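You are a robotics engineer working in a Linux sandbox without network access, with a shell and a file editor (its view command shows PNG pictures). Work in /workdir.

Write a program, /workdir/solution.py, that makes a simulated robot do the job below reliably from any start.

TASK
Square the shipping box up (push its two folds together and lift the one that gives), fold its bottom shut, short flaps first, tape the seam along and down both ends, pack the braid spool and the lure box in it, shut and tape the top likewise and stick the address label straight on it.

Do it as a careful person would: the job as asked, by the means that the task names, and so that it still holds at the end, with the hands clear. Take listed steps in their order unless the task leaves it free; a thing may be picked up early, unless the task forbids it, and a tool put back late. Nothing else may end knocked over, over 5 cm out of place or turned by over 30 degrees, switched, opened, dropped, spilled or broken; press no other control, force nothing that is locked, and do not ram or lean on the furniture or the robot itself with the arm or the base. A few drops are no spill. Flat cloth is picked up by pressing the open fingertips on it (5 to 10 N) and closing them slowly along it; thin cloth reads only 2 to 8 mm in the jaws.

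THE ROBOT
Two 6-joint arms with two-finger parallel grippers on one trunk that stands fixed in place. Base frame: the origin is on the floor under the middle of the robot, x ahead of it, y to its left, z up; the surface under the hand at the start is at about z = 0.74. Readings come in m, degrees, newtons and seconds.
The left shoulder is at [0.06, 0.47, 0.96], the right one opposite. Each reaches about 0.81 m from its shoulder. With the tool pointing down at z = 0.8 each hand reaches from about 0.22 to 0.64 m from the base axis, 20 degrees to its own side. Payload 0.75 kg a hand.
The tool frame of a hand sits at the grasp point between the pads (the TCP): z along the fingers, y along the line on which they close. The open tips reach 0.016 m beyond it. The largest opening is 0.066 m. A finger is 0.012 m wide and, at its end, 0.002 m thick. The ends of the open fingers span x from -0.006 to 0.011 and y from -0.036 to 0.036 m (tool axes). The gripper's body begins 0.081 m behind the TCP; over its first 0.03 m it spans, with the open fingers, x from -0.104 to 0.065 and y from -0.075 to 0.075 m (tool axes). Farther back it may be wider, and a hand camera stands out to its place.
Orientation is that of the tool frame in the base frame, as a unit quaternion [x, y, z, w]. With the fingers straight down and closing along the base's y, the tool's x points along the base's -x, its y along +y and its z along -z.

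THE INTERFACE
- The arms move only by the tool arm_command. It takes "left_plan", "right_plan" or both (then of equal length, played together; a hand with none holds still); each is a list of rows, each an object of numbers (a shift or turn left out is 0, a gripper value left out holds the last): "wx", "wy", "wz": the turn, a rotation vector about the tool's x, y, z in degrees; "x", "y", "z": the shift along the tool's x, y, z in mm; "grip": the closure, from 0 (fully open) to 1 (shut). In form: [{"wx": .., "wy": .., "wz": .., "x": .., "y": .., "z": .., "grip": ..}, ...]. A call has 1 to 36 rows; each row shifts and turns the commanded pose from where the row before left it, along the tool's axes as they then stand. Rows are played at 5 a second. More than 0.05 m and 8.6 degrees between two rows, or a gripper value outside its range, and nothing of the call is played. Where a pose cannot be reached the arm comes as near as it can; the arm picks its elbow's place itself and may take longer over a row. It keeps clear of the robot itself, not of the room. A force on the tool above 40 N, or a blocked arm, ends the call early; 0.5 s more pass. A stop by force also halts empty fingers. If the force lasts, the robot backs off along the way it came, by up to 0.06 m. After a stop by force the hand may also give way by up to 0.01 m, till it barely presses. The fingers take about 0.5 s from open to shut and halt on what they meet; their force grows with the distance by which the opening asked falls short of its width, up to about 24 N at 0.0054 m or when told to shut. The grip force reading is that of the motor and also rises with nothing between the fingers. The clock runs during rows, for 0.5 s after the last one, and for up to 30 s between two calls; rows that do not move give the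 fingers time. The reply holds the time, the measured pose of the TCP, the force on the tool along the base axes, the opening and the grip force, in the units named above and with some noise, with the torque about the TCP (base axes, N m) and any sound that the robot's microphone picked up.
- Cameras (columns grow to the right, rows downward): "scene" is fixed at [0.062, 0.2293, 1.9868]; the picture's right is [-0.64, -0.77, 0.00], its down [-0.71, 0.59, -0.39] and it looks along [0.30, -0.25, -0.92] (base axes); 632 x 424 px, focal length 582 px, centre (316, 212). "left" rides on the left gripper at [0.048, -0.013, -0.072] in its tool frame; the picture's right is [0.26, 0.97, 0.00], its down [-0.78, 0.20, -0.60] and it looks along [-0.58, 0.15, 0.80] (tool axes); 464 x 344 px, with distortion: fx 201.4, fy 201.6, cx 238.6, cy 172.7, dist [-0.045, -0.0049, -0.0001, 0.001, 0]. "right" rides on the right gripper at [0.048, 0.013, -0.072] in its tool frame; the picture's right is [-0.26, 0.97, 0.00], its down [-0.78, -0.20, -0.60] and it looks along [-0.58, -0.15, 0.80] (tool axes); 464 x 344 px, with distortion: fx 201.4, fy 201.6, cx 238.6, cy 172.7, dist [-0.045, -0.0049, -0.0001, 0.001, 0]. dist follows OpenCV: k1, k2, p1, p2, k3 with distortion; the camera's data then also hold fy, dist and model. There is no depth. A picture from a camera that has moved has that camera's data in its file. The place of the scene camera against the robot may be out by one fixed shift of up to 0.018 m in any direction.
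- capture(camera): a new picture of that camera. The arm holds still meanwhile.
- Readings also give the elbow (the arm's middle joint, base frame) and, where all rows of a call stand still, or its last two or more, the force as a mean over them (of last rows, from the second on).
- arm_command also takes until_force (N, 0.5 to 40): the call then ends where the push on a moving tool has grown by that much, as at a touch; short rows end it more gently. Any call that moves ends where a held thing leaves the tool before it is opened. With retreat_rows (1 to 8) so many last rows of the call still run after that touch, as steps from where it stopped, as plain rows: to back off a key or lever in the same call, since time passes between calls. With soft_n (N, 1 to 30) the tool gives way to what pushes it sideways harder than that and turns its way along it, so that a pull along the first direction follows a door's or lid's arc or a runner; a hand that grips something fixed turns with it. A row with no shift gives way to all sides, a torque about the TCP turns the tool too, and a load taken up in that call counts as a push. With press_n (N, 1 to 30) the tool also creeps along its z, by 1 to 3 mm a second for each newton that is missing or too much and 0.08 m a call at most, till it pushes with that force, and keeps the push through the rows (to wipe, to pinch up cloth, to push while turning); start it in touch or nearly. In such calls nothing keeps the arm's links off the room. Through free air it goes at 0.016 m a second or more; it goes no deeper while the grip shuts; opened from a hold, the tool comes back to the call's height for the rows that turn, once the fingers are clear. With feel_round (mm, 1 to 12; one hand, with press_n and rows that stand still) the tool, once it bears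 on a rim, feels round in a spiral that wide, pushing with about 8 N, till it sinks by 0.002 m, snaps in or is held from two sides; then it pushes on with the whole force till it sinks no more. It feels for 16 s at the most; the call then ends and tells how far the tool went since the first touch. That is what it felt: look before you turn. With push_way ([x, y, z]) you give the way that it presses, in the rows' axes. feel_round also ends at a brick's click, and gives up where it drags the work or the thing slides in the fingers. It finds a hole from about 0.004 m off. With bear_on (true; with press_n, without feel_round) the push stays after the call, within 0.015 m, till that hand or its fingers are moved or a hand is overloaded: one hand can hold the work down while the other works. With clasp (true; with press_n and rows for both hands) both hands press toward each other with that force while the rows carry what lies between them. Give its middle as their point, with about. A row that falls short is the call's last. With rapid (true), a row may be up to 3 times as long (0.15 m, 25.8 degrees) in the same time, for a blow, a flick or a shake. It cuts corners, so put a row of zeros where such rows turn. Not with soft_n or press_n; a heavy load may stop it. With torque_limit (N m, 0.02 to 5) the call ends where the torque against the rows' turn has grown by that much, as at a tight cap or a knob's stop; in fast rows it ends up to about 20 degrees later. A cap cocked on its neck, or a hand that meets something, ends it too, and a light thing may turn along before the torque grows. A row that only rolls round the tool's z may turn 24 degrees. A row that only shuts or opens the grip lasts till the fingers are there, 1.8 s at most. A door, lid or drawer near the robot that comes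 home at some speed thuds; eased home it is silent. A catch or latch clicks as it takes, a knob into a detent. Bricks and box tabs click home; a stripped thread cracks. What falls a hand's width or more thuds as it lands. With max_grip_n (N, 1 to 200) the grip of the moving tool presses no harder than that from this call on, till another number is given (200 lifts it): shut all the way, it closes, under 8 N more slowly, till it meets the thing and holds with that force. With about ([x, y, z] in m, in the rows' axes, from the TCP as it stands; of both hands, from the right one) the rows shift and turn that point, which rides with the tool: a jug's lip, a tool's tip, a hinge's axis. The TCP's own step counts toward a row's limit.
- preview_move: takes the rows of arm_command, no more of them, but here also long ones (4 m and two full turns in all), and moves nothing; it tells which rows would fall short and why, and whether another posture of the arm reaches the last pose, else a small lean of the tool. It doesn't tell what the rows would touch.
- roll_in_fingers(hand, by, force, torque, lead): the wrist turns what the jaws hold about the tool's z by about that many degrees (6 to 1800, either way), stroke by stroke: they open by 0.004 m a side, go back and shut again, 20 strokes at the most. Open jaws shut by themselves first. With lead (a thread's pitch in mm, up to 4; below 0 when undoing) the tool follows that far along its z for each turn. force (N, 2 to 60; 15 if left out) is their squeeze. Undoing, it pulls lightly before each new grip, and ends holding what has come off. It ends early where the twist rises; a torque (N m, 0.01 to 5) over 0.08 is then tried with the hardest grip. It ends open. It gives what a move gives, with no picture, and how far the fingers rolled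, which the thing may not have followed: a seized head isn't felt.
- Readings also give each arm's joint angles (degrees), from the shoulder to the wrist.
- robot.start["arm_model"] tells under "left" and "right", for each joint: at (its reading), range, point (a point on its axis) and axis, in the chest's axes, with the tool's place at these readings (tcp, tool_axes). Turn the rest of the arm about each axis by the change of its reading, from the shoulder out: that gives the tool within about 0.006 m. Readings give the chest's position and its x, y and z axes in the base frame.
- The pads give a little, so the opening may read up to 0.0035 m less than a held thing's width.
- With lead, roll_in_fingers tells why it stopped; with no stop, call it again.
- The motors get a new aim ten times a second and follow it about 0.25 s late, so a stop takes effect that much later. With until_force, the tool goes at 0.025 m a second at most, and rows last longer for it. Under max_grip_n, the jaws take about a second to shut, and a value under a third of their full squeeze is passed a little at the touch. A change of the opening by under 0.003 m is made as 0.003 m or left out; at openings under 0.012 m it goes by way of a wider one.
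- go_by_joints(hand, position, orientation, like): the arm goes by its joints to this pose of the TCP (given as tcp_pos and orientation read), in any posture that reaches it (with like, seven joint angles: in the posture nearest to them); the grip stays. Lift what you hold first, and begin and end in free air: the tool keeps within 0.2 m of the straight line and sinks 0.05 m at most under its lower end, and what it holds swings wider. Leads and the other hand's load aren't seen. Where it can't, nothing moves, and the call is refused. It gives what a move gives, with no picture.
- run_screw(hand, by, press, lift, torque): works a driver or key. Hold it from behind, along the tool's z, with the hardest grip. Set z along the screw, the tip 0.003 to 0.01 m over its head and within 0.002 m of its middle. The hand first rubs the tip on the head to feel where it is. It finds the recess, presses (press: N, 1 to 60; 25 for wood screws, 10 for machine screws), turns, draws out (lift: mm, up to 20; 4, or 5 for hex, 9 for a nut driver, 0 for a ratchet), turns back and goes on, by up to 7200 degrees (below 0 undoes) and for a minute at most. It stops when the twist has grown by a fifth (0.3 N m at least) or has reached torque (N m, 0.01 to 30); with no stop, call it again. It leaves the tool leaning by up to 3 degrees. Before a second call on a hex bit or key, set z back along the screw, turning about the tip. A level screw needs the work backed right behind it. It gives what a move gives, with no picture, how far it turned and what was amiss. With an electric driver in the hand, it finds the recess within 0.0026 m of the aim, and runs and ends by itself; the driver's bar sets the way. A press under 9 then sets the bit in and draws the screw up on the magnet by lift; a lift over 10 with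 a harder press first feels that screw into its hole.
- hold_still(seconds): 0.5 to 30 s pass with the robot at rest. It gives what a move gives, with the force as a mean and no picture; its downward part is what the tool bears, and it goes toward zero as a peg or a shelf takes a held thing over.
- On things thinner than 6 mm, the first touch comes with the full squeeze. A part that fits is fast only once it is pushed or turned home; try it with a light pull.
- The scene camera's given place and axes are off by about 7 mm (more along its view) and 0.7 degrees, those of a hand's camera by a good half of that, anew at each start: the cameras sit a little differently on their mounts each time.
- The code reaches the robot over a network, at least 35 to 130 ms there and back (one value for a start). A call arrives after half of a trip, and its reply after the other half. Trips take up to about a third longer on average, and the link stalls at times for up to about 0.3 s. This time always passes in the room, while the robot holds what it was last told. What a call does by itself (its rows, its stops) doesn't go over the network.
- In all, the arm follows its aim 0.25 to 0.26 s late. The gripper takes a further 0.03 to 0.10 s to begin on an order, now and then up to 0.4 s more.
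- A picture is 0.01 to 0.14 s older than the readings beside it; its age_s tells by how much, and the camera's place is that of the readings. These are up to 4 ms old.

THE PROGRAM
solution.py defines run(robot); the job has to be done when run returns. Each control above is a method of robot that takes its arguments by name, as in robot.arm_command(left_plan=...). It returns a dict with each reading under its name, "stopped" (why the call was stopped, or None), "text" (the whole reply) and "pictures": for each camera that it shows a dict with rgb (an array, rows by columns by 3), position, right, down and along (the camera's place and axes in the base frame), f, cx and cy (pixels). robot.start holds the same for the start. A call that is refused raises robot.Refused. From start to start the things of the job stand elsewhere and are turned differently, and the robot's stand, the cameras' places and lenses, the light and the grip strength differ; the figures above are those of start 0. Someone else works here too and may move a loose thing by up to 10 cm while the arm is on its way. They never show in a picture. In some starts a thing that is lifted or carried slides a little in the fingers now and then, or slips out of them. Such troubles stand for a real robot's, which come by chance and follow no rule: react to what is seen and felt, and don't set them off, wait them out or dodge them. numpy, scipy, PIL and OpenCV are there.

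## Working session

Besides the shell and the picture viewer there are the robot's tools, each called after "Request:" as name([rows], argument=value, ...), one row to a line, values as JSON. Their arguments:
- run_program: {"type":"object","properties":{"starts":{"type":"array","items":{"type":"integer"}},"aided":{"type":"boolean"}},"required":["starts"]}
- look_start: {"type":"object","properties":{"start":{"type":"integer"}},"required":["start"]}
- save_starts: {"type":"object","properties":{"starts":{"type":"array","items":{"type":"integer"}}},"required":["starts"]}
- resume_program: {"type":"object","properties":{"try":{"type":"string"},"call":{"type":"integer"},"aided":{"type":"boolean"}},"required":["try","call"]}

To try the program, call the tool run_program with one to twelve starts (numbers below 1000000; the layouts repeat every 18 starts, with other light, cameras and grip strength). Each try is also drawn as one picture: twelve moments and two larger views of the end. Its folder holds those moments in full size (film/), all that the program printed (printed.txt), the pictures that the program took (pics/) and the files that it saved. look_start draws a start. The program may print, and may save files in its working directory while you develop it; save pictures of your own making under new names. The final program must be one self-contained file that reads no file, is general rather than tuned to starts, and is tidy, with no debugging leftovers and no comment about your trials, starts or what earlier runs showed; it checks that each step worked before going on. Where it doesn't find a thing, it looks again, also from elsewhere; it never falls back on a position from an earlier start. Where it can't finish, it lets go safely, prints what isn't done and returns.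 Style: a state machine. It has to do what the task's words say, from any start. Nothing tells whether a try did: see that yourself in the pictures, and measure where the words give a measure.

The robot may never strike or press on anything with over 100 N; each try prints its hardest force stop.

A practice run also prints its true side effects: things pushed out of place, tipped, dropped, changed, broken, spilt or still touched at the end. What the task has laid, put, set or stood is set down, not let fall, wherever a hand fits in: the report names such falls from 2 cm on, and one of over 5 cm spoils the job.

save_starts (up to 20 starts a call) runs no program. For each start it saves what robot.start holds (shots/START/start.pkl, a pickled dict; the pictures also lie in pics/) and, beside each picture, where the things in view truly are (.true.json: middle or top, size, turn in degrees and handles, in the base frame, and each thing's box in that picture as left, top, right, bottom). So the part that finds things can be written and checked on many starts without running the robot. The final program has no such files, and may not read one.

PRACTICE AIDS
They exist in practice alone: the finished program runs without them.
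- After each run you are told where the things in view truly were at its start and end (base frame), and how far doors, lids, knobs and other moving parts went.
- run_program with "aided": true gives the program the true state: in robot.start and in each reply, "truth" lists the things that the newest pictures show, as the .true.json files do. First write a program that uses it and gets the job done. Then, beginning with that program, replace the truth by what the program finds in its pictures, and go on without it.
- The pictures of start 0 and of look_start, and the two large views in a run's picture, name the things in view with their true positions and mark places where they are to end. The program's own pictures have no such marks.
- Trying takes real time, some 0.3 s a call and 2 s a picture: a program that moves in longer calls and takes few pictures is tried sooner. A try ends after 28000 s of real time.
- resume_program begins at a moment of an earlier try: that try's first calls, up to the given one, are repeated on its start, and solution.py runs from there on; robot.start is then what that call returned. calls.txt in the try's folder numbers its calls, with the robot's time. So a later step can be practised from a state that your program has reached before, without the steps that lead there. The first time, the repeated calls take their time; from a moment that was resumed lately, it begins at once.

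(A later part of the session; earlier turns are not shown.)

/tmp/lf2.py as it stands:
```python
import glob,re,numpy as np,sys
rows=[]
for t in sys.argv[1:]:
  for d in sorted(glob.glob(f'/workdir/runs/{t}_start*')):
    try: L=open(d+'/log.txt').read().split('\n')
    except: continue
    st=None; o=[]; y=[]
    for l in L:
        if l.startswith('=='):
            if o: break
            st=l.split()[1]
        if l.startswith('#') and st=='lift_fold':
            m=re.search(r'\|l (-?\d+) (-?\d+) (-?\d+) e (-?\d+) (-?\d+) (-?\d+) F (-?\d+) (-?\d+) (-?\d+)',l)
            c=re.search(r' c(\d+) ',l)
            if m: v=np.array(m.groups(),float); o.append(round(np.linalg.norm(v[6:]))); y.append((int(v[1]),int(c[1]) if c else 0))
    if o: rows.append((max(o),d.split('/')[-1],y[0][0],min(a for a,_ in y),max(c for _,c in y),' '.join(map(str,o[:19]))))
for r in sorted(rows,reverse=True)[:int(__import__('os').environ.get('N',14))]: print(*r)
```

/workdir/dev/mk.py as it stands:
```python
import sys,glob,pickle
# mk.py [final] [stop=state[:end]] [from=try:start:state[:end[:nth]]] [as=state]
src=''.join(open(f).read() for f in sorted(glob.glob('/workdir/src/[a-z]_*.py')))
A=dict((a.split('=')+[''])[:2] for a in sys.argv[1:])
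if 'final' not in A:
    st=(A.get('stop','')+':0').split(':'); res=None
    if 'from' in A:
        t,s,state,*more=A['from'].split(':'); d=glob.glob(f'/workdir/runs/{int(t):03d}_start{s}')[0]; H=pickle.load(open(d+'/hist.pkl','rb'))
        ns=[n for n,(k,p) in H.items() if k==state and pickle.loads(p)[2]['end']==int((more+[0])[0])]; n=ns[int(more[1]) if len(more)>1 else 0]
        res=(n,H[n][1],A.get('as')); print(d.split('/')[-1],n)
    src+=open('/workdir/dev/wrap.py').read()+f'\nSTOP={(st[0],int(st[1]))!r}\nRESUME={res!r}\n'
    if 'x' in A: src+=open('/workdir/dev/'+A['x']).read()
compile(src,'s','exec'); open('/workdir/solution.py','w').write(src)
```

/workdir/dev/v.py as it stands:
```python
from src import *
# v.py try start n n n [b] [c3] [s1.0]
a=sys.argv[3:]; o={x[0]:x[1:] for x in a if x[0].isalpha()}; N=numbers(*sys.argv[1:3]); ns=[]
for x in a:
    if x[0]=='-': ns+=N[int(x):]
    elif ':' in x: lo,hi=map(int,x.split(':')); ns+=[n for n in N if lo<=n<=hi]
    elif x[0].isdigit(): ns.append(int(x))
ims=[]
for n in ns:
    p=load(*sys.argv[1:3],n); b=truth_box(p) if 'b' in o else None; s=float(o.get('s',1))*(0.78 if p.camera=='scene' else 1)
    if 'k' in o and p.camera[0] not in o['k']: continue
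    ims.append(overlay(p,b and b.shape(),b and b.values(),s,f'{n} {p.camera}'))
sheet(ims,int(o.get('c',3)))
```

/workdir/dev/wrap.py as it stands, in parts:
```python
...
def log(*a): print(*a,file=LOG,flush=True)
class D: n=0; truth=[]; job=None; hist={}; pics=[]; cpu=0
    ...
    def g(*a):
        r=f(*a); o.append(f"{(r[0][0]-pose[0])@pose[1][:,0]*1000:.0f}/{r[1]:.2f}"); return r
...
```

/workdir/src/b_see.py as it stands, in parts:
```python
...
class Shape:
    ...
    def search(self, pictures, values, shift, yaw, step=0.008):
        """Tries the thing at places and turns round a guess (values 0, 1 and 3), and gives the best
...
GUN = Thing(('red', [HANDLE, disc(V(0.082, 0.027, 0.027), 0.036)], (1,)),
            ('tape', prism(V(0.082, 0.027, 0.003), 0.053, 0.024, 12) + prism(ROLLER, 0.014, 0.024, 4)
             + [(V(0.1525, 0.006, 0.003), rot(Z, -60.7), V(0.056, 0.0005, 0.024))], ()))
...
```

```bash
cd /workdir; F=1 C=170 dev/R 139 228 356 366; dev/S 139 | sed -E 's/\(T[-0-9,Fa]*\) //g'
```

```text
#357 |l 402 41 991 e 1 -1 0 F -0 -1 3 |r 218 -124 993 e -1 -2 1 F 4 5 0 || 339 -74 876 y-49 c90 [53 88 47 88 ? -1 1 0]
#358 |l 399 38 909 e 2 -1 3 F 1 -1 2 |r 221 -118 909 e -2 1 1 F 0 -0 2
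#359 |l 384 29 907 e 4 3 1 F -2 6 2 |r 237 -107 909 e -3 -2 1 F -5 -9 3 || 339 -73 877 y-48 c89 [53 88 47 88 ? -1 -0 0]
#360 |l 404 -7 907 e 1 -1 1 F -1 14 -1 |r 298 -169 910 e -2 1 3 F -3 -1 1 || 390 -109 878 y-33 c88 [53 89 47 89 ? -1 -0 0]
#361 |l 415 10 903 e -1 -2 -3 F 6 -8 -2 |r 286 -188 908 e -1 0 1 F 3 5 -0 || 388 -112 876 y-33 c88 [53 89 47 89 ? -1 1 0]
#362 |l 419 15 988 e 0 -2 -3 F -1 -0 -3 |r 284 -194 993 e 0 -2 1 F 1 1 -4
== check_tape end 0
#363 |l 237 16 1041 e 1 -2 -1 F 3 -7 0 |r 507 -219 1027 e -2 -2 2 F 1 0 3
      seen 388 -116 876 y-33 c88 [55 90 46 90 0 0 0 0]
      TAPE missing -100 0 False
      TAPE missing -60 0 False
      TAPE missing -20 0 False
      TAPE missing 20 0 False
      TAPE missing 60 0 False
      TAPE missing 100 0 False
      TAPE missing -122 14 False
      TAPE missing -122 30 False
      TAPE missing -122 47 False
      TAPE missing 122 14 False
      TAPE missing 122 30 False
      TAPE missing 122 47 False
== hold_flaps end 0
228: HoFl356 SlBo356 ChTa362 HoFl366 ChFl373 FeGu374 (LIMr-4) (LIMr-11) (LIMr-5) StTa388 FiTa412 ReGu450 (LIMr-7) (LIMr-6) ChGu463 ChTa465 TuOv471 #471 | Not done: pack the box, fold the top shut, tape the top, stick the label on
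```

```bash
cd /workdir; cp -r src src_140; python3 dev/mk.py; df -h /workdir | tail -1
```

```text
/dev/vda        252G   17G   65G  21% /
```

Request:
run_program(starts=[224,225,232,235,8,17,42,79,220,66], aided=true)

```text
start 224: the program ran to its end; ended at 1215 s after 601 calls; force stops 0; side effects: none; picture: runs/140_start224/film.png
truly, at the start (base frame, m): braid spool middle [0.464, 0.036, 0.76], turned 100.0 degrees; shipping box inside top [0.405, -0.14, 0.828], turned -90.0 degrees; lure box middle [0.363, 0.125, 0.757], turned -11.0 degrees; address label middle [0.57, 0.09, 0.815], turned -90.0 degrees; shipping box left bottom flap middle [0.36, -0.105, 0.749], turned to 0.0 degrees (shut 90.0, open 0.0); shipping box front bottom flap middle [0.356, -0.14, 0.742], turned to 0.0 degrees (shut 90.0, open 0.0); shipping box left wall middle [0.45, -0.105, 0.749], turned to 2.0 degrees (shut 90.0, open 0.0); shipping box back bottom flap middle [0.356, -0.31, 0.752], turned to 0.0 degrees (shut 90.0, open 0.0); shipping box back wall middle [0.45, -0.31, 0.752], turned to 178.0 degrees (shut 90.0, open 0.0); shipping box left top flap middle [0.54, -0.105, 0.749], turned to 0.0 degrees (shut 90.0, open 0.0); shipping box front top flap middle [0.544, -0.14, 0.742], turned to 0.0 degrees (shut 90.0, open 0.0); label feeder middle [0.596, 0.09, 0.777], turned -90.0 degrees; shipping box back top flap middle [0.544, -0.31, 0.752], turned to 0.0 degrees (shut 90.0, open 0.0); black crank grip middle [0.48, 0.435, 0.766], turned -90.0 degrees
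truly, at the end (base frame, m): shipping box middle [0.423, -0.059, 0.792], turned -31.0 degrees; address label middle [0.401, -0.097, 0.845], turned -120.0 degrees; black crank grip middle [0.48, 0.435, 0.766], turned -90.0 degrees; flanged drag sleeve middle [0.48, 0.52, 0.759], turned -90.0 degrees; red tape gun middle [0.468, -0.542, 0.769], turned 8.0 degrees; gold cap nut middle [0.55, 0.45, 0.757], turned -90.0 degrees; black drag washer middle [0.55, 0.52, 0.759], turned -90.0 degrees; parts board middle [0.555, 0.535, 0.751], turned -90.0 degrees; shipping box back wall middle [0.336, -0.209, 0.792], turned to 91.2 degrees (shut 90.0, open 0.0); shipping box back top flap middle [0.359, -0.172, 0.843], turned to 90.1 degrees (shut 90.0, open 0.0); crank arm middle [0.623, 0.46, 0.772], turned 180.0 degrees; shipping box right top flap middle [0.447, -0.175, 0.839], turned to 90.0 degrees (shut 90.0, open 0.0)
truly, parts that move: shipping box left bottom flap turns from 90 (shut) to 0 (open) degrees: 0 at the start, 0 to 144 on the way, 89.7 at the end; shipping box front bottom flap turns from 90 (shut) to 0 (open) degrees: 0 at the start, -10.8 to 90.3 on the way, 90 at the end; shipping box left wall turns from 90 (shut) to 0 (open) degrees: 2 at the start, 2 to 135 on the way, 88.8 at the end; shipping box back bottom flap turns from 90 (shut) to 0 (open) degrees: 0 at the start, -13 to 90.3 on the way, 90 at the end; shipping box back wall turns from 90 (shut) to 0 (open) degrees: 178 at the start, 45 to 178 on the way, 91.2 at the end; shipping box left top flap turns from 90 (shut) to 0 (open) degrees: 0 at the start, -1.6 to 142.8 on the way, 90 at the end; shipping box front top flap turns from 90 (shut) to 0 (open) degrees: 0 at the start, -2.1 to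 90.3 on the way, 90.3 at the end; shipping box back top flap turns from 90 (shut) to 0 (open) degrees: 0 at the start, -2.5 to 90.3 on the way, 90.1 at the end
The box is packed, taped and labelled.

start 225: the program ran to its end; ended at 1090 s after 570 calls; force stops 0; side effects: none; picture: runs/140_start225/film.png
truly, at the start (base frame, m): shipping box middle [0.342, -0.052, 0.742], turned -74.0 degrees; braid spool middle [0.404, 0.209, 0.76], turned 34.0 degrees; shipping box inside top [0.299, -0.065, 0.828], turned -74.0 degrees; lure box middle [0.3, 0.275, 0.757], turned 68.0 degrees; address label middle [0.563, 0.175, 0.815], turned -92.0 degrees; shipping box left wall middle [0.332, -0.019, 0.749], turned to 2.0 degrees (shut 90.0, open 0.0); shipping box left bottom flap middle [0.246, -0.044, 0.749], turned to 0.0 degrees (shut 90.0, open 0.0); shipping box front bottom flap middle [0.252, -0.078, 0.742], turned to 0.0 degrees (shut 90.0, open 0.0); shipping box left top flap middle [0.418, 0.006, 0.749], turned to 0.0 degrees (shut 90.0, open 0.0); shipping box front top flap middle [0.432, -0.026, 0.742], turned to 0.0 degrees (shut 90.0, open 0.0); shipping box back wall middle [0.389, -0.215, 0.752], turned to 178.0 degrees (shut 90.0, open 0.0); shipping box back bottom flap middle [0.299, -0.242, 0.752], turned to 0.0 degrees (shut 90.0, open 0.0); shipping box back top flap middle [0.479, -0.189, 0.752], turned to 0.0 degrees (shut 90.0, open 0.0); label feeder middle [0.589, 0.174, 0.777], turned -92.0 degrees; black crank grip middle [0.43, 0.535, 0.766], turned -90.0 degrees; gold cap nut middle [0.5, 0.55, 0.757], turned -90.0 degrees
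truly, at the end (base frame, m): address label middle [0.426, -0.068, 0.845], turned -123.0 degrees; black crank grip middle [0.43, 0.535, 0.766], turned -90.0 degrees; red tape gun middle [0.424, -0.416, 0.769], turned -5.0 degrees; gold cap nut middle [0.5, 0.55, 0.757], turned -90.0 degrees; black drag washer middle [0.5, 0.62, 0.759], turned -90.0 degrees; crank arm middle [0.573, 0.56, 0.772], turned -180.0 degrees; parts board middle [0.505, 0.635, 0.751], turned -90.0 degrees
truly, parts that move: shipping box left wall turns from 90 (shut) to 0 (open) degrees: 2 at the start, 2 to 135 on the way, 88 at the end; shipping box left bottom flap turns from 90 (shut) to 0 (open) degrees: 0 at the start, 0 to 144.4 on the way, 89.7 at the end; shipping box front bottom flap turns from 90 (shut) to 0 (open) degrees: 0 at the start, -10.9 to 90.3 on the way, 90 at the end; shipping box left top flap turns from 90 (shut) to 0 (open) degrees: 0 at the start, -1.3 to 143.4 on the way, 90 at the end; shipping box front top flap turns from 90 (shut) to 0 (open) degrees: 0 at the start, -0.6 to 90.3 on the way, 90.3 at the end; shipping box back wall turns from 90 (shut) to 0 (open) degrees: 178 at the start, 45 to 178 on the way, 92 at the end; shipping box back bottom flap turns from 90 (shut) to 0 (open) degrees: 0 at the start, -11.3 to 90.3 on the way, 90 at the end; shipping box back top flap turns from 90 (shut) to 0 (open) degrees: 0 at the start, -1.5 to 90.3 on the way, 90 at the end
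The box is packed, taped and labelled.

start 232: the program ran to its end; ended at 2198 s after 1255 calls; force stops 0; side effects: none; picture: runs/140_start232/film.png
truly, at the start (base frame, m): shipping box middle [0.463, -0.073, 0.742], turned -73.0 degrees; braid spool middle [0.438, 0.17, 0.76], turned 127.0 degrees; shipping box inside top [0.42, -0.086, 0.828], turned -73.0 degrees; lure box middle [0.329, 0.174, 0.757], turned -110.0 degrees; address label middle [0.553, 0.155, 0.815], turned -93.0 degrees; label feeder middle [0.579, 0.153, 0.777], turned -93.0 degrees; shipping box left wall middle [0.453, -0.04, 0.749], turned to 2.0 degrees (shut 90.0, open 0.0); shipping box left bottom flap middle [0.367, -0.066, 0.749], turned to 0.0 degrees (shut 90.0, open 0.0); shipping box front bottom flap middle [0.373, -0.101, 0.742], turned to 0.0 degrees (shut 90.0, open 0.0); shipping box left top flap middle [0.539, -0.014, 0.749], turned to 0.0 degrees (shut 90.0, open 0.0); shipping box back bottom flap middle [0.423, -0.263, 0.752], turned to 0.0 degrees (shut 90.0, open 0.0); shipping box front top flap middle [0.553, -0.046, 0.742], turned to 0.0 degrees (shut 90.0, open 0.0); shipping box right bottom flap middle [0.437, -0.296, 0.745], turned to -0.0 degrees (shut 90.0, open 0.0); shipping box back wall middle [0.513, -0.236, 0.752], turned to 178.0 degrees (shut 90.0, open 0.0); shipping box back top flap middle [0.602, -0.208, 0.752], turned to 0.0 degrees (shut 90.0, open 0.0); black crank grip middle [0.48, 0.535, 0.766], turned -90.0 degrees
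truly, at the end (base frame, m): shipping box middle [0.43, -0.036, 0.876], turned 145.0 degrees; braid spool middle [0.438, 0.17, 0.76], turned 127.0 degrees; shipping box inside top [0.381, -0.107, 0.921], turned 145.0 degrees; lure box middle [0.329, 0.174, 0.757], turned -110.0 degrees; address label middle [0.553, 0.155, 0.815], turned -93.0 degrees; black crank grip middle [0.48, 0.535, 0.766], turned -90.0 degrees; flanged drag sleeve middle [0.48, 0.62, 0.759], turned -90.0 degrees; shipping box back wall middle [0.326, -0.175, 0.876], turned to 92.3 degrees (shut 90.0, open 0.0); gold cap nut middle [0.55, 0.55, 0.757], turned -90.0 degrees; shipping box back bottom flap middle [0.351, -0.139, 0.927], turned to 90.2 degrees (shut 90.0, open 0.0); red tape gun middle [0.527, -0.418, 0.769], turned 14.0 degrees; shipping box left bottom flap middle [0.444, -0.149, 0.923], turned to 90.0 degrees (shut 90.0, open 0.0); black drag washer middle [0.55, 0.62, 0.759], turned -90.0 degrees; shipping box left wall middle [0.478, -0.175, 0.876], turned to 87.7 degrees (shut 90.0, open 0.0)
truly, parts that move: shipping box left wall turns from 90 (shut) to 0 (open) degrees: 2 at the start, 2 to 135 on the way, 87.7 at the end; shipping box left bottom flap turns from 90 (shut) to 0 (open) degrees: 0 at the start, 0 to 144.5 on the way, 90 at the end; shipping box front bottom flap turns from 90 (shut) to 0 (open) degrees: 0 at the start, -9.8 to 90.3 on the way, 90.3 at the end; shipping box left top flap turns from 90 (shut) to 0 (open) degrees: 0 at the start, -1.2 to 0 on the way, -0.9 at the end; shipping box back bottom flap turns from 90 (shut) to 0 (open) degrees: 0 at the start, -10.9 to 90.3 on the way, 90.2 at the end; shipping box front top flap turns from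 90 (shut) to 0 (open) degrees: 0 at the start, -3.5 to 7.9 on the way, 0.2 at the end; shipping box right bottom flap turns from 90 (shut) to 0 (open) degrees: -0 at the start, -0 to 143.4 on the way, 90 at the end; shipping box back wall turns from 90 (shut) to 0 (open) degrees: 178 at the start, 45 to 178 on the way, 92.3 at the end
Not done: tape the bottom, pack the box, fold the top shut, tape the top, stick the label on

start 235: the program ran to its end; ended at 1161 s after 606 calls; force stops 0; side effects: none; picture: runs/140_start235/film.png
truly, at the start (base frame, m): shipping box middle [0.384, -0.011, 0.742], turned -107.0 degrees; braid spool middle [0.436, 0.177, 0.76], turned -137.0 degrees; shipping box inside top [0.341, 0.002, 0.828], turned -107.0 degrees; lure box middle [0.342, 0.328, 0.757], turned 112.0 degrees; address label middle [0.551, 0.245, 0.815], turned -115.0 degrees; shipping box front bottom flap middle [0.294, 0.016, 0.742], turned to 0.0 degrees (shut 90.0, open 0.0); shipping box back bottom flap middle [0.245, -0.147, 0.752], turned to 0.0 degrees (shut 90.0, open 0.0); shipping box left bottom flap middle [0.307, 0.049, 0.749], turned to 0.0 degrees (shut 90.0, open 0.0); label feeder middle [0.575, 0.234, 0.777], turned -115.0 degrees; shipping box back wall middle [0.335, -0.174, 0.752], turned to 178.0 degrees (shut 90.0, open 0.0); shipping box left wall middle [0.394, 0.023, 0.749], turned to 2.0 degrees (shut 90.0, open 0.0); shipping box right bottom flap middle [0.239, -0.182, 0.745], turned to -0.0 degrees (shut 90.0, open 0.0); shipping box right wall middle [0.325, -0.207, 0.745], turned to 2.0 degrees (shut 90.0, open 0.0); shipping box front top flap middle [0.474, -0.037, 0.742], turned to 0.0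 degrees (shut 90.0, open 0.0); shipping box back top flap middle [0.425, -0.2, 0.752], turned to 0.0 degrees (shut 90.0, open 0.0); shipping box left top flap middle [0.48, -0.003, 0.749], turned to 0.0 degrees (shut 90.0, open 0.0)
truly, at the end (base frame, m): address label middle [0.42, -0.065, 0.846], turned -123.0 degrees; black crank grip middle [0.43, 0.585, 0.766], turned -90.0 degrees; red tape gun middle [0.453, -0.403, 0.769], turned 20.0 degrees; gold cap nut middle [0.5, 0.6, 0.757], turned -90.0 degrees; flanged drag sleeve middle [0.43, 0.67, 0.759], turned -90.0 degrees; black drag washer middle [0.5, 0.67, 0.759], turned -90.0 degrees; label feeder middle [0.575, 0.234, 0.777], turned -115.0 degrees; crank arm middle [0.573, 0.61, 0.772], turned -180.0 degrees
truly, parts that move: shipping box front bottom flap turns from 90 (shut) to 0 (open) degrees: 0 at the start, -10.6 to 90.3 on the way, 90 at the end; shipping box back bottom flap turns from 90 (shut) to 0 (open) degrees: 0 at the start, -12.9 to 90.3 on the way, 90 at the end; shipping box left bottom flap turns from 90 (shut) to 0 (open) degrees: 0 at the start, 0 to 143.8 on the way, 89.7 at the end; shipping box back wall turns from 90 (shut) to 0 (open) degrees: 178 at the start, 45 to 178 on the way, 92 at the end; shipping box left wall turns from 90 (shut) to 0 (open) degrees: 2 at the start, 2 to 135 on the way, 88 at the end; shipping box right bottom flap turns from 90 (shut) to 0 (open) degrees: -0 at the start, -0 to 143.6 on the way, 89.7 at the end; shipping box right wall turns from 90 (shut) to 0 (open) degrees: 2 at the start, 2 to 135 on the way, 88 at the end; shipping box front top flap turns from 90 (shut) to 0 (open) degrees: 0 at the start, 0 to 90.3 on the way, 90.3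 at the end
The box is packed, taped and labelled.

start 8: the program ran to its end; ended at 1190 s after 595 calls; force stops 0; side effects: none; picture: runs/140_start8/film.png
truly, at the start (base frame, m): shipping box middle [0.45, -0.14, 0.742], turned -90.0 degrees; braid spool middle [0.464, 0.036, 0.76], turned 100.0 degrees; shipping box inside top [0.405, -0.14, 0.828], turned -90.0 degrees; lure box middle [0.363, 0.125, 0.757], turned -11.0 degrees; address label middle [0.57, 0.09, 0.815], turned -90.0 degrees; shipping box back bottom flap middle [0.356, -0.31, 0.752], turned to 0.0 degrees (shut 90.0, open 0.0); shipping box back wall middle [0.45, -0.31, 0.752], turned to 178.0 degrees (shut 90.0, open 0.0); shipping box right bottom flap middle [0.36, -0.345, 0.745], turned to -0.0 degrees (shut 90.0, open 0.0); shipping box front bottom flap middle [0.356, -0.14, 0.742], turned to 0.0 degrees (shut 90.0, open 0.0); shipping box right wall middle [0.45, -0.345, 0.745], turned to 2.0 degrees (shut 90.0, open 0.0); shipping box left bottom flap middle [0.36, -0.105, 0.749], turned to 0.0 degrees (shut 90.0, open 0.0); shipping box left wall middle [0.45, -0.105, 0.749], turned to 2.0 degrees (shut 90.0, open 0.0); label feeder middle [0.596, 0.09, 0.777], turned -90.0 degrees; shipping box back top flap middle [0.544, -0.31, 0.752], turned to 0.0 degrees (shut 90.0, open 0.0); shipping box right top flap middle [0.54, -0.345, 0.745], turned to -0.0 degrees (shut 90.0, open 0.0); shipping box front top flap middle [0.544, -0.14, 0.742], turned to 0.0 degrees (shut 90.0, open 0.0)
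truly, at the end (base frame, m): address label middle [0.384, -0.115, 0.845], turned -112.0 degrees; black crank grip middle [0.48, 0.435, 0.766], turned -90.0 degrees; flanged drag sleeve middle [0.48, 0.52, 0.759], turned -90.0 degrees; red tape gun middle [0.465, -0.543, 0.769], turned 9.0 degrees; gold cap nut middle [0.55, 0.45, 0.757], turned -90.0 degrees; black drag washer middle [0.55, 0.52, 0.759], turned -90.0 degrees; shipping box back top flap middle [0.35, -0.188, 0.843], turned to 90.2 degrees (shut 90.0, open 0.0); shipping box back wall middle [0.332, -0.228, 0.792], turned to 91.9 degrees (shut 90.0, open 0.0); parts board middle [0.555, 0.535, 0.751], turned -90.0 degrees; crank arm middle [0.623, 0.46, 0.772], turned 180.0 degrees
truly, parts that move: shipping box back bottom flap turns from 90 (shut) to 0 (open) degrees: 0 at the start, -12 to 90.3 on the way, 90 at the end; shipping box back wall turns from 90 (shut) to 0 (open) degrees: 178 at the start, 45 to 178 on the way, 91.9 at the end; shipping box right bottom flap turns from 90 (shut) to 0 (open) degrees: -0 at the start, -0 to 142.6 on the way, 89.7 at the end; shipping box front bottom flap turns from 90 (shut) to 0 (open) degrees: 0 at the start, -10.8 to 90.3 on the way, 90 at the end; shipping box right wall turns from 90 (shut) to 0 (open) degrees: 2 at the start, 2 to 135 on the way, 88.1 at the end; shipping box left bottom flap turns from 90 (shut) to 0 (open) degrees: 0 at the start, 0 to 143.8 on the way, 89.7 at the end; shipping box left wall turns from 90 (shut) to 0 (open) degrees: 2 at the start, 2 to 135 on the way, 88.1 at the end; shipping box back top flap turns from 90 (shut) to 0 (open) degrees: 0 at the start, -1.6 to 90.3 on the way, 90.2 at the end
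The box is packed, taped and labelled.

start 17: the program ran to its end; ended at 1132 s after 575 calls; force stops 0; side effects: none; picture: runs/140_start17/film.png
truly, at the start (base frame, m): shipping box middle [0.447, -0.12, 0.742], turned -83.0 degrees; braid spool middle [0.433, 0.094, 0.76], turned -19.0 degrees; shipping box inside top [0.402, -0.125, 0.828], turned -83.0 degrees; lure box middle [0.399, 0.208, 0.757], turned 146.0 degrees; address label middle [0.59, 0.139, 0.815], turned -88.0 degrees; shipping box back bottom flap middle [0.373, -0.3, 0.752], turned to 0.0 degrees (shut 90.0, open 0.0); shipping box front bottom flap middle [0.353, -0.131, 0.742], turned to 0.0 degrees (shut 90.0, open 0.0); shipping box left bottom flap middle [0.353, -0.096, 0.749], turned to 0.0 degrees (shut 90.0, open 0.0); shipping box back wall middle [0.466, -0.289, 0.752], turned to 178.0 degrees (shut 90.0, open 0.0); shipping box left wall middle [0.443, -0.085, 0.749], turned to 2.0 degrees (shut 90.0, open 0.0); shipping box back top flap middle [0.559, -0.278, 0.752], turned to 0.0 degrees (shut 90.0, open 0.0); shipping box front top flap middle [0.54, -0.11, 0.742], turned to 0.0 degrees (shut 90.0, open 0.0); shipping box left top flap middle [0.532, -0.075, 0.749], turned to 0.0 degrees (shut 90.0, open 0.0); label feeder middle [0.616, 0.14, 0.777], turned -88.0 degrees; red tape gun middle [0.545, -0.488, 0.769], turned 20.0 degrees
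truly, at the end (base frame, m): shipping box middle [0.442, -0.018, 0.792], turned -35.0 degrees; address label middle [0.42, -0.061, 0.845], turned -124.0 degrees; black crank grip middle [0.53, 0.485, 0.766], turned -90.0 degrees; flanged drag sleeve middle [0.53, 0.57, 0.759], turned -90.0 degrees; red tape gun middle [0.549, -0.486, 0.769], turned 20.0 degrees; gold cap nut middle [0.6, 0.5, 0.757], turned -90.0 degrees; black drag washer middle [0.6, 0.57, 0.759], turned -90.0 degrees
truly, parts that move: shipping box back bottom flap turns from 90 (shut) to 0 (open) degrees: 0 at the start, -11.6 to 90.3 on the way, 90 at the end; shipping box front bottom flap turns from 90 (shut) to 0 (open) degrees: 0 at the start, -12.2 to 90.3 on the way, 90 at the end; shipping box left bottom flap turns from 90 (shut) to 0 (open) degrees: 0 at the start, 0 to 144.3 on the way, 89.7 at the end; shipping box back wall turns from 90 (shut) to 0 (open) degrees: 178 at the start, 45 to 178 on the way, 92.1 at the end; shipping box left wall turns from 90 (shut) to 0 (open) degrees: 2 at the start, 2 to 135 on the way, 87.9 at the end; shipping box back top flap turns from 90 (shut) to 0 (open) degrees: 0 at the start, -1.8 to 90.3 on the way, 90.1 at the end; shipping box front top flap turns from 90 (shut) to 0 (open) degrees: 0 at the start, 0 to 90.3 on the way, 90.3 at the end; shipping box left top flap turns from 90 (shut) to 0 (open) degrees: 0 at the start, -1.5 to 143.7 on the way, 90 at the end
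The box is packed, taped and labelled.

start 42: the program ran to its end; ended at 1115 s after 572 calls; force stops 0; side effects: none; picture: runs/140_start42/film.png
truly, at the start (base frame, m): shipping box middle [0.329, -0.102, 0.742], turned -75.0 degrees; braid spool middle [0.303, 0.189, 0.76], turned 84.0 degrees; shipping box inside top [0.286, -0.114, 0.828], turned -75.0 degrees; lure box middle [0.405, 0.12, 0.757], turned -109.0 degrees; address label middle [0.552, 0.164, 0.815], turned -93.0 degrees; shipping box left wall middle [0.32, -0.068, 0.749], turned to 2.0 degrees (shut 90.0, open 0.0); shipping box left bottom flap middle [0.233, -0.092, 0.749], turned to 0.0 degrees (shut 90.0, open 0.0); shipping box front bottom flap middle [0.239, -0.127, 0.742], turned to 0.0 degrees (shut 90.0, open 0.0); shipping box back wall middle [0.374, -0.266, 0.752], turned to 178.0 degrees (shut 90.0, open 0.0); shipping box back bottom flap middle [0.283, -0.291, 0.752], turned to 0.0 degrees (shut 90.0, open 0.0); shipping box left top flap middle [0.407, -0.045, 0.749], turned to 0.0 degrees (shut 90.0, open 0.0); shipping box front top flap middle [0.42, -0.078, 0.742], turned to 0.0 degrees (shut 90.0, open 0.0); shipping box right wall middle [0.383, -0.3, 0.745], turned to 2.0 degrees (shut 90.0, open 0.0); shipping box back top flap middle [0.464, -0.241, 0.752], turned to 0.0 degrees (shut 90.0, open 0.0); shipping box right bottom flap middle [0.296, -0.324, 0.745], turned to -0.0 degrees (shut 90.0, open 0.0); shipping box right top flap middle [0.47, -0.276, 0.745], turned to -0.0 degrees (shut 90.0, open 0.0)
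truly, at the end (base frame, m): address label middle [0.415, -0.063, 0.846], turned -124.0 degrees; black crank grip middle [0.43, 0.485, 0.766], turned -90.0 degrees; red tape gun middle [0.431, -0.535, 0.769], turned -2.0 degrees; flanged drag sleeve middle [0.43, 0.57, 0.759], turned -90.0 degrees; gold cap nut middle [0.5, 0.5, 0.757], turned -90.0 degrees; black drag washer middle [0.5, 0.57, 0.759], turned -90.0 degrees; parts board middle [0.505, 0.585, 0.751], turned -90.0 degrees; crank arm middle [0.573, 0.51, 0.772], turned -180.0 degrees
truly, parts that move: shipping box left wall turns from 90 (shut) to 0 (open) degrees: 2 at the start, 2 to 135 on the way, 87.8 at the end; shipping box left bottom flap turns from 90 (shut) to 0 (open) degrees: 0 at the start, 0 to 144 on the way, 89.7 at the end; shipping box front bottom flap turns from 90 (shut) to 0 (open) degrees: 0 at the start, -11.2 to 90.3 on the way, 90 at the end; shipping box back wall turns from 90 (shut) to 0 (open) degrees: 178 at the start, 45 to 178 on the way, 92.2 at the end; shipping box back bottom flap turns from 90 (shut) to 0 (open) degrees: 0 at the start, -13.3 to 90.3 on the way, 90 at the end; shipping box left top flap turns from 90 (shut) to 0 (open) degrees: 0 at the start, -1.6 to 143.9 on the way, 90 at the end; shipping box front top flap turns from 90 (shut) to 0 (open) degrees: 0 at the start, -0.2 to 90.3 on the way, 90.3 at the end; shipping box right wall turns from 90 (shut) to 0 (open) degrees: 2 at the start, 2 to 135 on the way, 87.8 at the end
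The box is packed, taped and labelled.

start 79: the program ran to its end; ended at 1104 s after 574 calls; force stops 0; side effects: none; picture: runs/140_start79/film.png
truly, at the start (base frame, m): shipping box middle [0.4, -0.09, 0.742], turned -90.0 degrees; braid spool middle [0.394, 0.173, 0.76], turned -99.0 degrees; shipping box inside top [0.355, -0.09, 0.828], turned -90.0 degrees; lure box middle [0.249, 0.2, 0.757], turned 90.0 degrees; address label middle [0.52, 0.14, 0.815], turned -90.0 degrees; shipping box front bottom flap middle [0.306, -0.09, 0.742], turned to 0.0 degrees (shut 90.0, open 0.0); shipping box left bottom flap middle [0.31, -0.055, 0.749], turned to 0.0 degrees (shut 90.0, open 0.0); shipping box left wall middle [0.4, -0.055, 0.749], turned to 2.0 degrees (shut 90.0, open 0.0); shipping box back bottom flap middle [0.306, -0.26, 0.752], turned to 0.0 degrees (shut 90.0, open 0.0); label feeder middle [0.546, 0.14, 0.777], turned -90.0 degrees; shipping box back wall middle [0.4, -0.26, 0.752], turned to 178.0 degrees (shut 90.0, open 0.0); shipping box right bottom flap middle [0.31, -0.295, 0.745], turned to -0.0 degrees (shut 90.0, open 0.0); shipping box right wall middle [0.4, -0.295, 0.745], turned to 2.0 degrees (shut 90.0, open 0.0); shipping box front top flap middle [0.494, -0.09, 0.742], turned to 0.0 degrees (shut 90.0, open 0.0); shipping box left top flap middle [0.49, -0.055, 0.749], turned to 0.0 degrees (shut 90.0, open 0.0); shipping box back top flap middle [0.494, -0.26, 0.752], turned to 0.0 degrees (shut 90.0, open 0.0)
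truly, at the end (base frame, m): address label middle [0.416, -0.066, 0.845], turned -122.0 degrees; black crank grip middle [0.43, 0.485, 0.766], turned -90.0 degrees; red tape gun middle [0.417, -0.494, 0.769], turned 10.0 degrees; flanged drag sleeve middle [0.43, 0.57, 0.759], turned -90.0 degrees; gold cap nut middle [0.5, 0.5, 0.757], turned -90.0 degrees; black drag washer middle [0.5, 0.57, 0.759], turned -90.0 degrees; parts board middle [0.505, 0.585, 0.751], turned -90.0 degrees; crank arm middle [0.573, 0.51, 0.772], turned 180.0 degrees; shipping box back wall middle [0.346, -0.174, 0.792], turned to 91.2 degrees (shut 90.0, open 0.0)
truly, parts that move: shipping box front bottom flap turns from 90 (shut) to 0 (open) degrees: 0 at the start, -12 to 90.3 on the way, 90 at the end; shipping box left bottom flap turns from 90 (shut) to 0 (open) degrees: 0 at the start, 0 to 144.1 on the way, 89.7 at the end; shipping box left wall turns from 90 (shut) to 0 (open) degrees: 2 at the start, 2 to 135 on the way, 88.8 at the end; shipping box back bottom flap turns from 90 (shut) to 0 (open) degrees: 0 at the start, -12.9 to 90.3 on the way, 90 at the end; shipping box back wall turns from 90 (shut) to 0 (open) degrees: 178 at the start, 45 to 178 on the way, 91.2 at the end; shipping box right bottom flap turns from 90 (shut) to 0 (open) degrees: -0 at the start, -0 to 143.1 on the way, 89.7 at the end; shipping box right wall turns from 90 (shut) to 0 (open) degrees: 2 at the start, 2 to 135 on the way, 88.8 at the end; shipping box front top flap turns from 90 (shut) to 0 (open) degrees: 0 at the start, -1.8 to 90.3 on the way, 90.3 at the end
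The box is packed, taped and labelled.

start 220: the program ran to its end; ended at 1161 s after 579 calls; force stops 0; side effects: none; picture: runs/140_start220/film.png
truly, at the start (base frame, m): shipping box middle [0.45, -0.09, 0.742], turned -90.0 degrees; braid spool middle [0.41, 0.085, 0.76], turned -173.0 degrees; shipping box inside top [0.405, -0.09, 0.828], turned -90.0 degrees; lure box middle [0.389, 0.234, 0.757], turned -20.0 degrees; address label middle [0.57, 0.14, 0.815], turned -90.0 degrees; shipping box left bottom flap middle [0.36, -0.055, 0.749], turned to 0.0 degrees (shut 90.0, open 0.0); label feeder middle [0.596, 0.14, 0.777], turned -90.0 degrees; shipping box front bottom flap middle [0.356, -0.09, 0.742], turned to 0.0 degrees (shut 90.0, open 0.0); shipping box left wall middle [0.45, -0.055, 0.749], turned to 2.0 degrees (shut 90.0, open 0.0); shipping box back bottom flap middle [0.356, -0.26, 0.752], turned to 0.0 degrees (shut 90.0, open 0.0); shipping box left top flap middle [0.54, -0.055, 0.749], turned to 0.0 degrees (shut 90.0, open 0.0); shipping box right bottom flap middle [0.36, -0.295, 0.745], turned to -0.0 degrees (shut 90.0, open 0.0); shipping box back wall middle [0.45, -0.26, 0.752], turned to 178.0 degrees (shut 90.0, open 0.0); black crank grip middle [0.48, 0.485, 0.766], turned -90.0 degrees; shipping box front top flap middle [0.544, -0.09, 0.742], turned to 0.0 degrees (shut 90.0, open 0.0); shipping box back top flap middle [0.544, -0.26, 0.752], turned to 0.0 degrees (shut 90.0, open 0.0)
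truly, at the end (base frame, m): shipping box middle [0.439, -0.028, 0.792], turned -32.0 degrees; address label middle [0.418, -0.067, 0.845], turned -122.0 degrees; black crank grip middle [0.48, 0.485, 0.766], turned -90.0 degrees; red tape gun middle [0.469, -0.509, 0.769], turned 4.0 degrees; flanged drag sleeve middle [0.48, 0.57, 0.759], turned -90.0 degrees; gold cap nut middle [0.55, 0.5, 0.757], turned -90.0 degrees; black drag washer middle [0.55, 0.57, 0.759], turned -90.0 degrees; parts board middle [0.555, 0.585, 0.751], turned -90.0 degrees; crank arm middle [0.623, 0.51, 0.772], turned 180.0 degrees; shipping box back wall middle [0.351, -0.177, 0.792], turned to 91.9 degrees (shut 90.0, open 0.0)
truly, parts that move: shipping box left bottom flap turns from 90 (shut) to 0 (open) degrees: 0 at the start, 0 to 144.1 on the way, 89.7 at the end; shipping box front bottom flap turns from 90 (shut) to 0 (open) degrees: 0 at the start, -9 to 90.3 on the way, 90 at the end; shipping box left wall turns from 90 (shut) to 0 (open) degrees: 2 at the start, 2 to 135 on the way, 88.1 at the end; shipping box back bottom flap turns from 90 (shut) to 0 (open) degrees: 0 at the start, -9.8 to 90.3 on the way, 90 at the end; shipping box left top flap turns from 90 (shut) to 0 (open) degrees: 0 at the start, -1.2 to 143.1 on the way, 89.8 at the end; shipping box right bottom flap turns from 90 (shut) to 0 (open) degrees: -0 at the start, -0 to 142.7 on the way, 89.7 at the end; shipping box back wall turns from 90 (shut) to 0 (open) degrees: 178 at the start, 45 to 178 on the way, 91.9 at the end; shipping box front top flap turns from 90 (shut) to 0 (open) degrees: 0 at the start, 0 to 90.3 on the way, 90 at the end
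The box is packed, taped and labelled.

start 66: the program ran to its end; ended at 1146 s after 568 calls; force stops 0; side effects: none; picture: runs/140_start66/film.png
truly, at the start (base frame, m): shipping box middle [0.401, -0.121, 0.742], turned -77.0 degrees; braid spool middle [0.388, 0.063, 0.76], turned -5.0 degrees; shipping box inside top [0.357, -0.131, 0.828], turned -77.0 degrees; lure box middle [0.528, 0.182, 0.757], turned -97.0 degrees; address label middle [0.654, 0.146, 0.815], turned -72.0 degrees; shipping box left bottom flap middle [0.305, -0.108, 0.749], turned to 0.0 degrees (shut 90.0, open 0.0); shipping box front bottom flap middle [0.309, -0.143, 0.742], turned to 0.0 degrees (shut 90.0, open 0.0); shipping box left wall middle [0.392, -0.087, 0.749], turned to 2.0 degrees (shut 90.0, open 0.0); shipping box back bottom flap middle [0.349, -0.308, 0.752], turned to 0.0 degrees (shut 90.0, open 0.0); shipping box left top flap middle [0.48, -0.066, 0.749], turned to 0.0 degrees (shut 90.0, open 0.0); shipping box back wall middle [0.44, -0.286, 0.752], turned to 178.0 degrees (shut 90.0, open 0.0); shipping box front top flap middle [0.492, -0.099, 0.742], turned to 0.0 degrees (shut 90.0, open 0.0); shipping box back top flap middle [0.531, -0.265, 0.752], turned to 0.0 degrees (shut 90.0, open 0.0); label feeder middle [0.678, 0.154, 0.777], turned -72.0 degrees
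truly, at the end (base frame, m): shipping box middle [0.437, -0.022, 0.792], turned -34.0 degrees; address label middle [0.417, -0.066, 0.845], turned -125.0 degrees; black crank grip middle [0.53, 0.485, 0.766], turned -90.0 degrees; flanged drag sleeve middle [0.53, 0.57, 0.759], turned -90.0 degrees; gold cap nut middle [0.6, 0.5, 0.757], turned -90.0 degrees; black drag washer middle [0.6, 0.57, 0.759], turned -90.0 degrees
truly, parts that move: shipping box left bottom flap turns from 90 (shut) to 0 (open) degrees: 0 at the start, 0 to 144.5 on the way, 89.7 at the end; shipping box front bottom flap turns from 90 (shut) to 0 (open) degrees: 0 at the start, -11.6 to 90.3 on the way, 90 at the end; shipping box left wall turns from 90 (shut) to 0 (open) degrees: 2 at the start, 2 to 135 on the way, 88 at the end; shipping box back bottom flap turns from 90 (shut) to 0 (open) degrees: 0 at the start, -13.6 to 90.3 on the way, 90 at the end; shipping box left top flap turns from 90 (shut) to 0 (open) degrees: 0 at the start, -1.4 to 143.3 on the way, 90 at the end; shipping box back wall turns from 90 (shut) to 0 (open) degrees: 178 at the start, 45 to 178 on the way, 92 at the end; shipping box front top flap turns from 90 (shut) to 0 (open) degrees: 0 at the start, -0.2 to 90.3 on the way, 90.3 at the end; shipping box back top flap turns from 90 (shut) to 0 (open) degrees: 0 at the start, -2.2 to 90.3 on the way, 90.1 at the end
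The box is packed, taped and labelled.
```

```bash
cd /workdir; N=4 python3 /tmp/lf2.py 140; dev/S 140 232 | sed -E 's/\(LIM[lr]-[0-9]+\) //g; s/,Fa\)//g; s/ \(T/ /g' | cut -c1-900; C=120 dev/R 140 232 200 240 | sed -E 's/ \[[-0-9? ]*\]//; s/\|\|[^<]*//'
```

```text
35 140_start66 -17 -90 95 9 22 22 25 23 35 17 17 17 14 21 25 9 7 9 14 12 7 9
33 140_start42 5 -68 96 11 20 25 33 26 26 33 32 21 20 21 23 4 3 4 3 10 11 8
32 140_start220 26 -52 95 12 19 24 27 27 27 32 18 22 17 22 20 5 5 6 10 9 9 8
31 140_start232 96 16 93 11 19 28 27 28 31 29 20 17 19 17 21 8 7 9 10 11 10 10
232: Su0 PlBl44 PuFo69 LiFo80 ChOp110 PiFl115 LiBl119 TaFrFl123 OpBo130 ChSq137 FoShFl141 FoLoFl151 ChFl187 FeGu188 StTa202 FiTa230 ReGu268 ChGu281 ChTa283 -122,14 -122,30 -122,47 122,14 122,30 122,47 HoFl288 ChFl295 FeGu296 StTa308 FiTa336 ReGu374 ChGu387 ChTa389 -122,14 -122,30 -122,47 122,14 122,30 HoFl394 ChFl401 FeGu402 StTa416 FiTa447 ReGu485 ChGu498 ChTa500 -122,14 -122,30 122,14 122,30 HoFl505 ChFl512 FeGu513 StTa527 FiTa555 ReGu593 ChGu606 ChTa608 -122,14 -122,30 122,14 122,30 HoFl613 ChFl620 FeGu621 StTa633 FiTa661 ReGu701 ChGu714 ChTa716 -122,30 122,14 122,30 HoFl721 ChFl728 FeGu729 StTa743 FiTa767 ReGu805 ChGu818 ChTa820 -122,30 HoFl825 ChFl832 FeGu833 StTa845 FiTa872 ReGu910 ChGu923 ChTa925 -122,30 HoFl930 ChFl937 FeGu938 StTa952 FiTa976 ReGu1014 ChGu1027 ChTa1029 -122,30 HoFl1034 ChFl1041 FeGu1042 StTa1055 FiTa1083 ReGu1121 ChGu1134 ChTa1136 -122,30 HoFl1141 ChFl1148 FeGu11
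#200 |r 568 -423 917 e -1 -1 0 w22.0 Q 436 -72 -153 tilt 28 off 29 
#201 |r 567 -422 917 e -2 -1 0 w21.9 Q 438 -73 -152 tilt 29 off 29
#202 |r 400 -448 1068 e 1 0 -2 w21.9 Q 316 -190 0 tilt 29 off 29
== start_tape end 0
#203 |r 546 -229 1154 e -1 -5 -2 w21.9 Q 151 -9 34 tilt -3 off 2
#204 |r 548 -222 1157 e 1 2 1 w21.9 Q 161 -2 35 tilt 0 off 2
      roller 161 13 31 held 12 0 1 39 aside 0
#207 |r 578 -250 1104 e 1 -2 3 w21.9 Q 168 -17 -9 tilt -10 off -0 
      roller 169 0 -13 held 11 -1 2 39 aside 1
#210 |r 582 -253 1063 e 1 -1 3 w21.9 Q 158 -15 -45 tilt -14 off -0 
#211 |l 397 -112 947 e 5 -4 18
#212 |r 564 -237 1058 e -1 1 -6 w23.8 Q 135 -17 -52 tilt -14 off -1 
#213 |r 560 -233 1063 e -1 0 -9 w23.8 Q 136 -17 -48 tilt -12 off -2
#214 |r 560 -229 1072 e -3 3 -1 w24.5 Q 136 -14 -41 tilt -11 off -1
#215 |r 558 -226 1073 e -4 6 1 w25.3 Q 137 -12 -41 tilt -10 off -2
#216 |r 556 -224 1074 e -6 10 2 w26.7 Q 137 -16 -41 tilt -10 off -3
#217 |r 553 -223 1072 e -8 11 0 w28.1 Q 135 -23 -43 tilt -9 off -4 
#218 |r 542 -214 1093 e -6 10 -5 w28.1 Q 135 -23 -26 tilt -5 off -5
#219 |r 525 -198 1117 e -5 10 -8 w28.1 Q 136 -21 -5 tilt 2 off -5
      roller 127 -10 -11 held 19 -2 0 41 aside 2
#222 |r 518 -182 1141 e -5 12 -4 w21.8 Q 111 -6 14 tilt -0 off -2 
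      roller 109 3 11 held 18 -1 4 42 aside -1
#225 |l 389 -115 947 e -2 -8 18 
#226 |r 503 -182 1147 e 3 3 -4 w21.8 Q 105 -9 19 tilt 2 off -1
#227 |r 499 -182 1142 e 3 0 -3 w21.8 Q 101 -13 15 tilt 1 off -1 <rip>
#228 |r 479 -165 1142 e 2 -1 0 w21.8 Q 73 -12 15 tilt 1 off -1 <rip>
      roller 75 -6 10 held 17 -1 4 43 aside 2
== finish_tape end 0
#231 |l 384 -103 973 e 0 -2 -5
#232 |l 405 -36 971 e 2 1 2
#233 |l 403 -39 947 e 0 -3 16 
      seen 391 -112 876 y-34 c87
#235 |r 431 -122 1144 e 1 -2 -1 w21.8 Q 44 -6 15 tilt 10 off -2 <rip, ri
#236 |r 375 -82 1141 e 1 -1 0 w21.8 Q 1 -7 15 tilt 18 off -2 <rip>
      roller 2 9 9 held 17 -1 4 43 aside 3
#238 |r 325 -49 1134 e 3 -2 -2 w21.9 Q -30 -8 15 tilt 27 off -2 <rip>
#239 |r 275 -14 1127 e 3 -1 0 w22.0 Q -72 -7 15 tilt 33 off -2 <rip>
      roller -65 22 11 held 17 -1 4 43 aside 1
```

```bash
cd /workdir; cat > dev/far.py <<'E'
import glob,re,numpy as np,sys
rows=[]
for t in sys.argv[1:]:
  for d in sorted(glob.glob(f'/workdir/runs/{t}_start*')):
    try: L=open(d+'/log.txt').read().split('\n')
    except: continue
    st=None; o=None; G=[]; first=None
    for i,l in enumerate(L):
        if l.startswith('=='):
            st=l.split()[1]
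            if st=='start_tape': o=[]; on=False; seen=0
        if st=='start_tape' and first is None:
            if 'roller' in l and 'held' in l:
                seen+=1
                if seen==3: first=o
            if '|l' in l: on=True
            m=re.search(r'w([\d.]+) g(\d+) GUN.* Q (-?\d+) (-?\d+) (-?\d+)',l)
            if m and not on: G.append(int(m[2])); y=m[4]
            if m and on and seen<3: o.append(m[1]+'*'*(L[i+1].count('rip') if 'heard' in L[i+1] else 0))
    if first: rows.append((np.mean(G).round(),d.split('/')[-1].replace('start',''),y,' '.join(first)))
rows.sort()
print(np.percentile([r[0] for r in rows],[0,10,50,90,100]),np.percentile([int(r[2]) for r in rows],[0,10,50,90,100]))
for r in rows:
    if len(r[3].split())>5 or r in rows[:6]: print(*r)
E
python3 dev/far.py 111 115 120 125 137 140
```

```text
[20.  20.1 30.  33.  33. ] [-18.  -6.  -1.   2.  80.]
20.0 111_52 4 23.5 23.5* 23.5* 23.5*
20.0 115_52 -3 23.5* 23.5 23.5* 23.5*
20.0 120_60 1 23.7* 23.7 23.7* 23.7*
20.0 125_88 -4 23.4* 23.4 23.4* 23.4*
20.0 125_93 -2 23.7* 23.7 23.7* 23.7*
20.0 137_232 -16 23.8 23.8 24.6 25.2 26.3 27.8 27.9 27.9
20.0 140_232 -15 23.8 23.8 24.5 25.3 26.7 28.1 28.1 28.1
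24.0 120_68 7 23.4 23.4 23.4 23.5 24.3 26.2 26.6 26.6
30.0 137_228 80 25.6 26.2 27.2 27.6 27.8 28.0 28.4 28.4
```

```bash
cd /workdir/dev; grep -A2 -m1 'scene \[' ../runs/140_start232/log.txt; grep -E '^#(204|207|210|212|217) ' ../runs/140_start232/log.txt | cut -c1-140; python3 v.py 140 232 209 221 284:288 b c3 kl
```

```text
    scene [ 0.  -0.1 -0.5 -0.   0.1 -0.2]
    left [ 0.2 -0.4  0.3 -1.  -2.  -0.4 -1.8  1.9 -1.8  0.4  2.2 -5.1  0.3  0.2  0.2]
    right [-1.   0.  -0.3  2.8  0.5  2.3  2.  -1.4  0.7 -7.3 -0.7  1.5 -0.3  0.2 -0.1]
#204 t466 |r 548 -222 1157 e 1 2 1 F -8 -3 -9 w21.9 g20 GUN 10 -1 -4 psi 40 de -0 Q 161 -2 35 tilt 0 off 2
#207 t468 |r 578 -250 1104 e 1 -2 3 F -9 -1 -8 w21.9 g20 GUN 11 -1 -4 psi 40 de -0 Q 168 -17 -9 tilt -10 off -0 || 389 -111 876 yaw -35 up -
#210 t469 |r 582 -253 1063 e 1 -1 3 F 0 1 -0 w21.9 g20 GUN 11 0 -3 psi 40 de 0 Q 158 -15 -45 tilt -14 off -0 || 389 -111 876 yaw -36 up -1.0
#212 t472 |r 564 -237 1058 e -1 1 -6 F 16 -1 -4 w23.8 g20 GUN 12 0 -2 psi 40 de 7 Q 135 -17 -52 tilt -14 off -1 || 389 -110 876 yaw -36 up -
#217 t478 |r 553 -223 1072 e -8 11 0 F -1 -7 -6 w28.1 g20 GUN 11 -3 -3 psi 43 de 14 Q 135 -23 -43 tilt -9 off -4 || 388 -110 876 yaw -36 up 
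```

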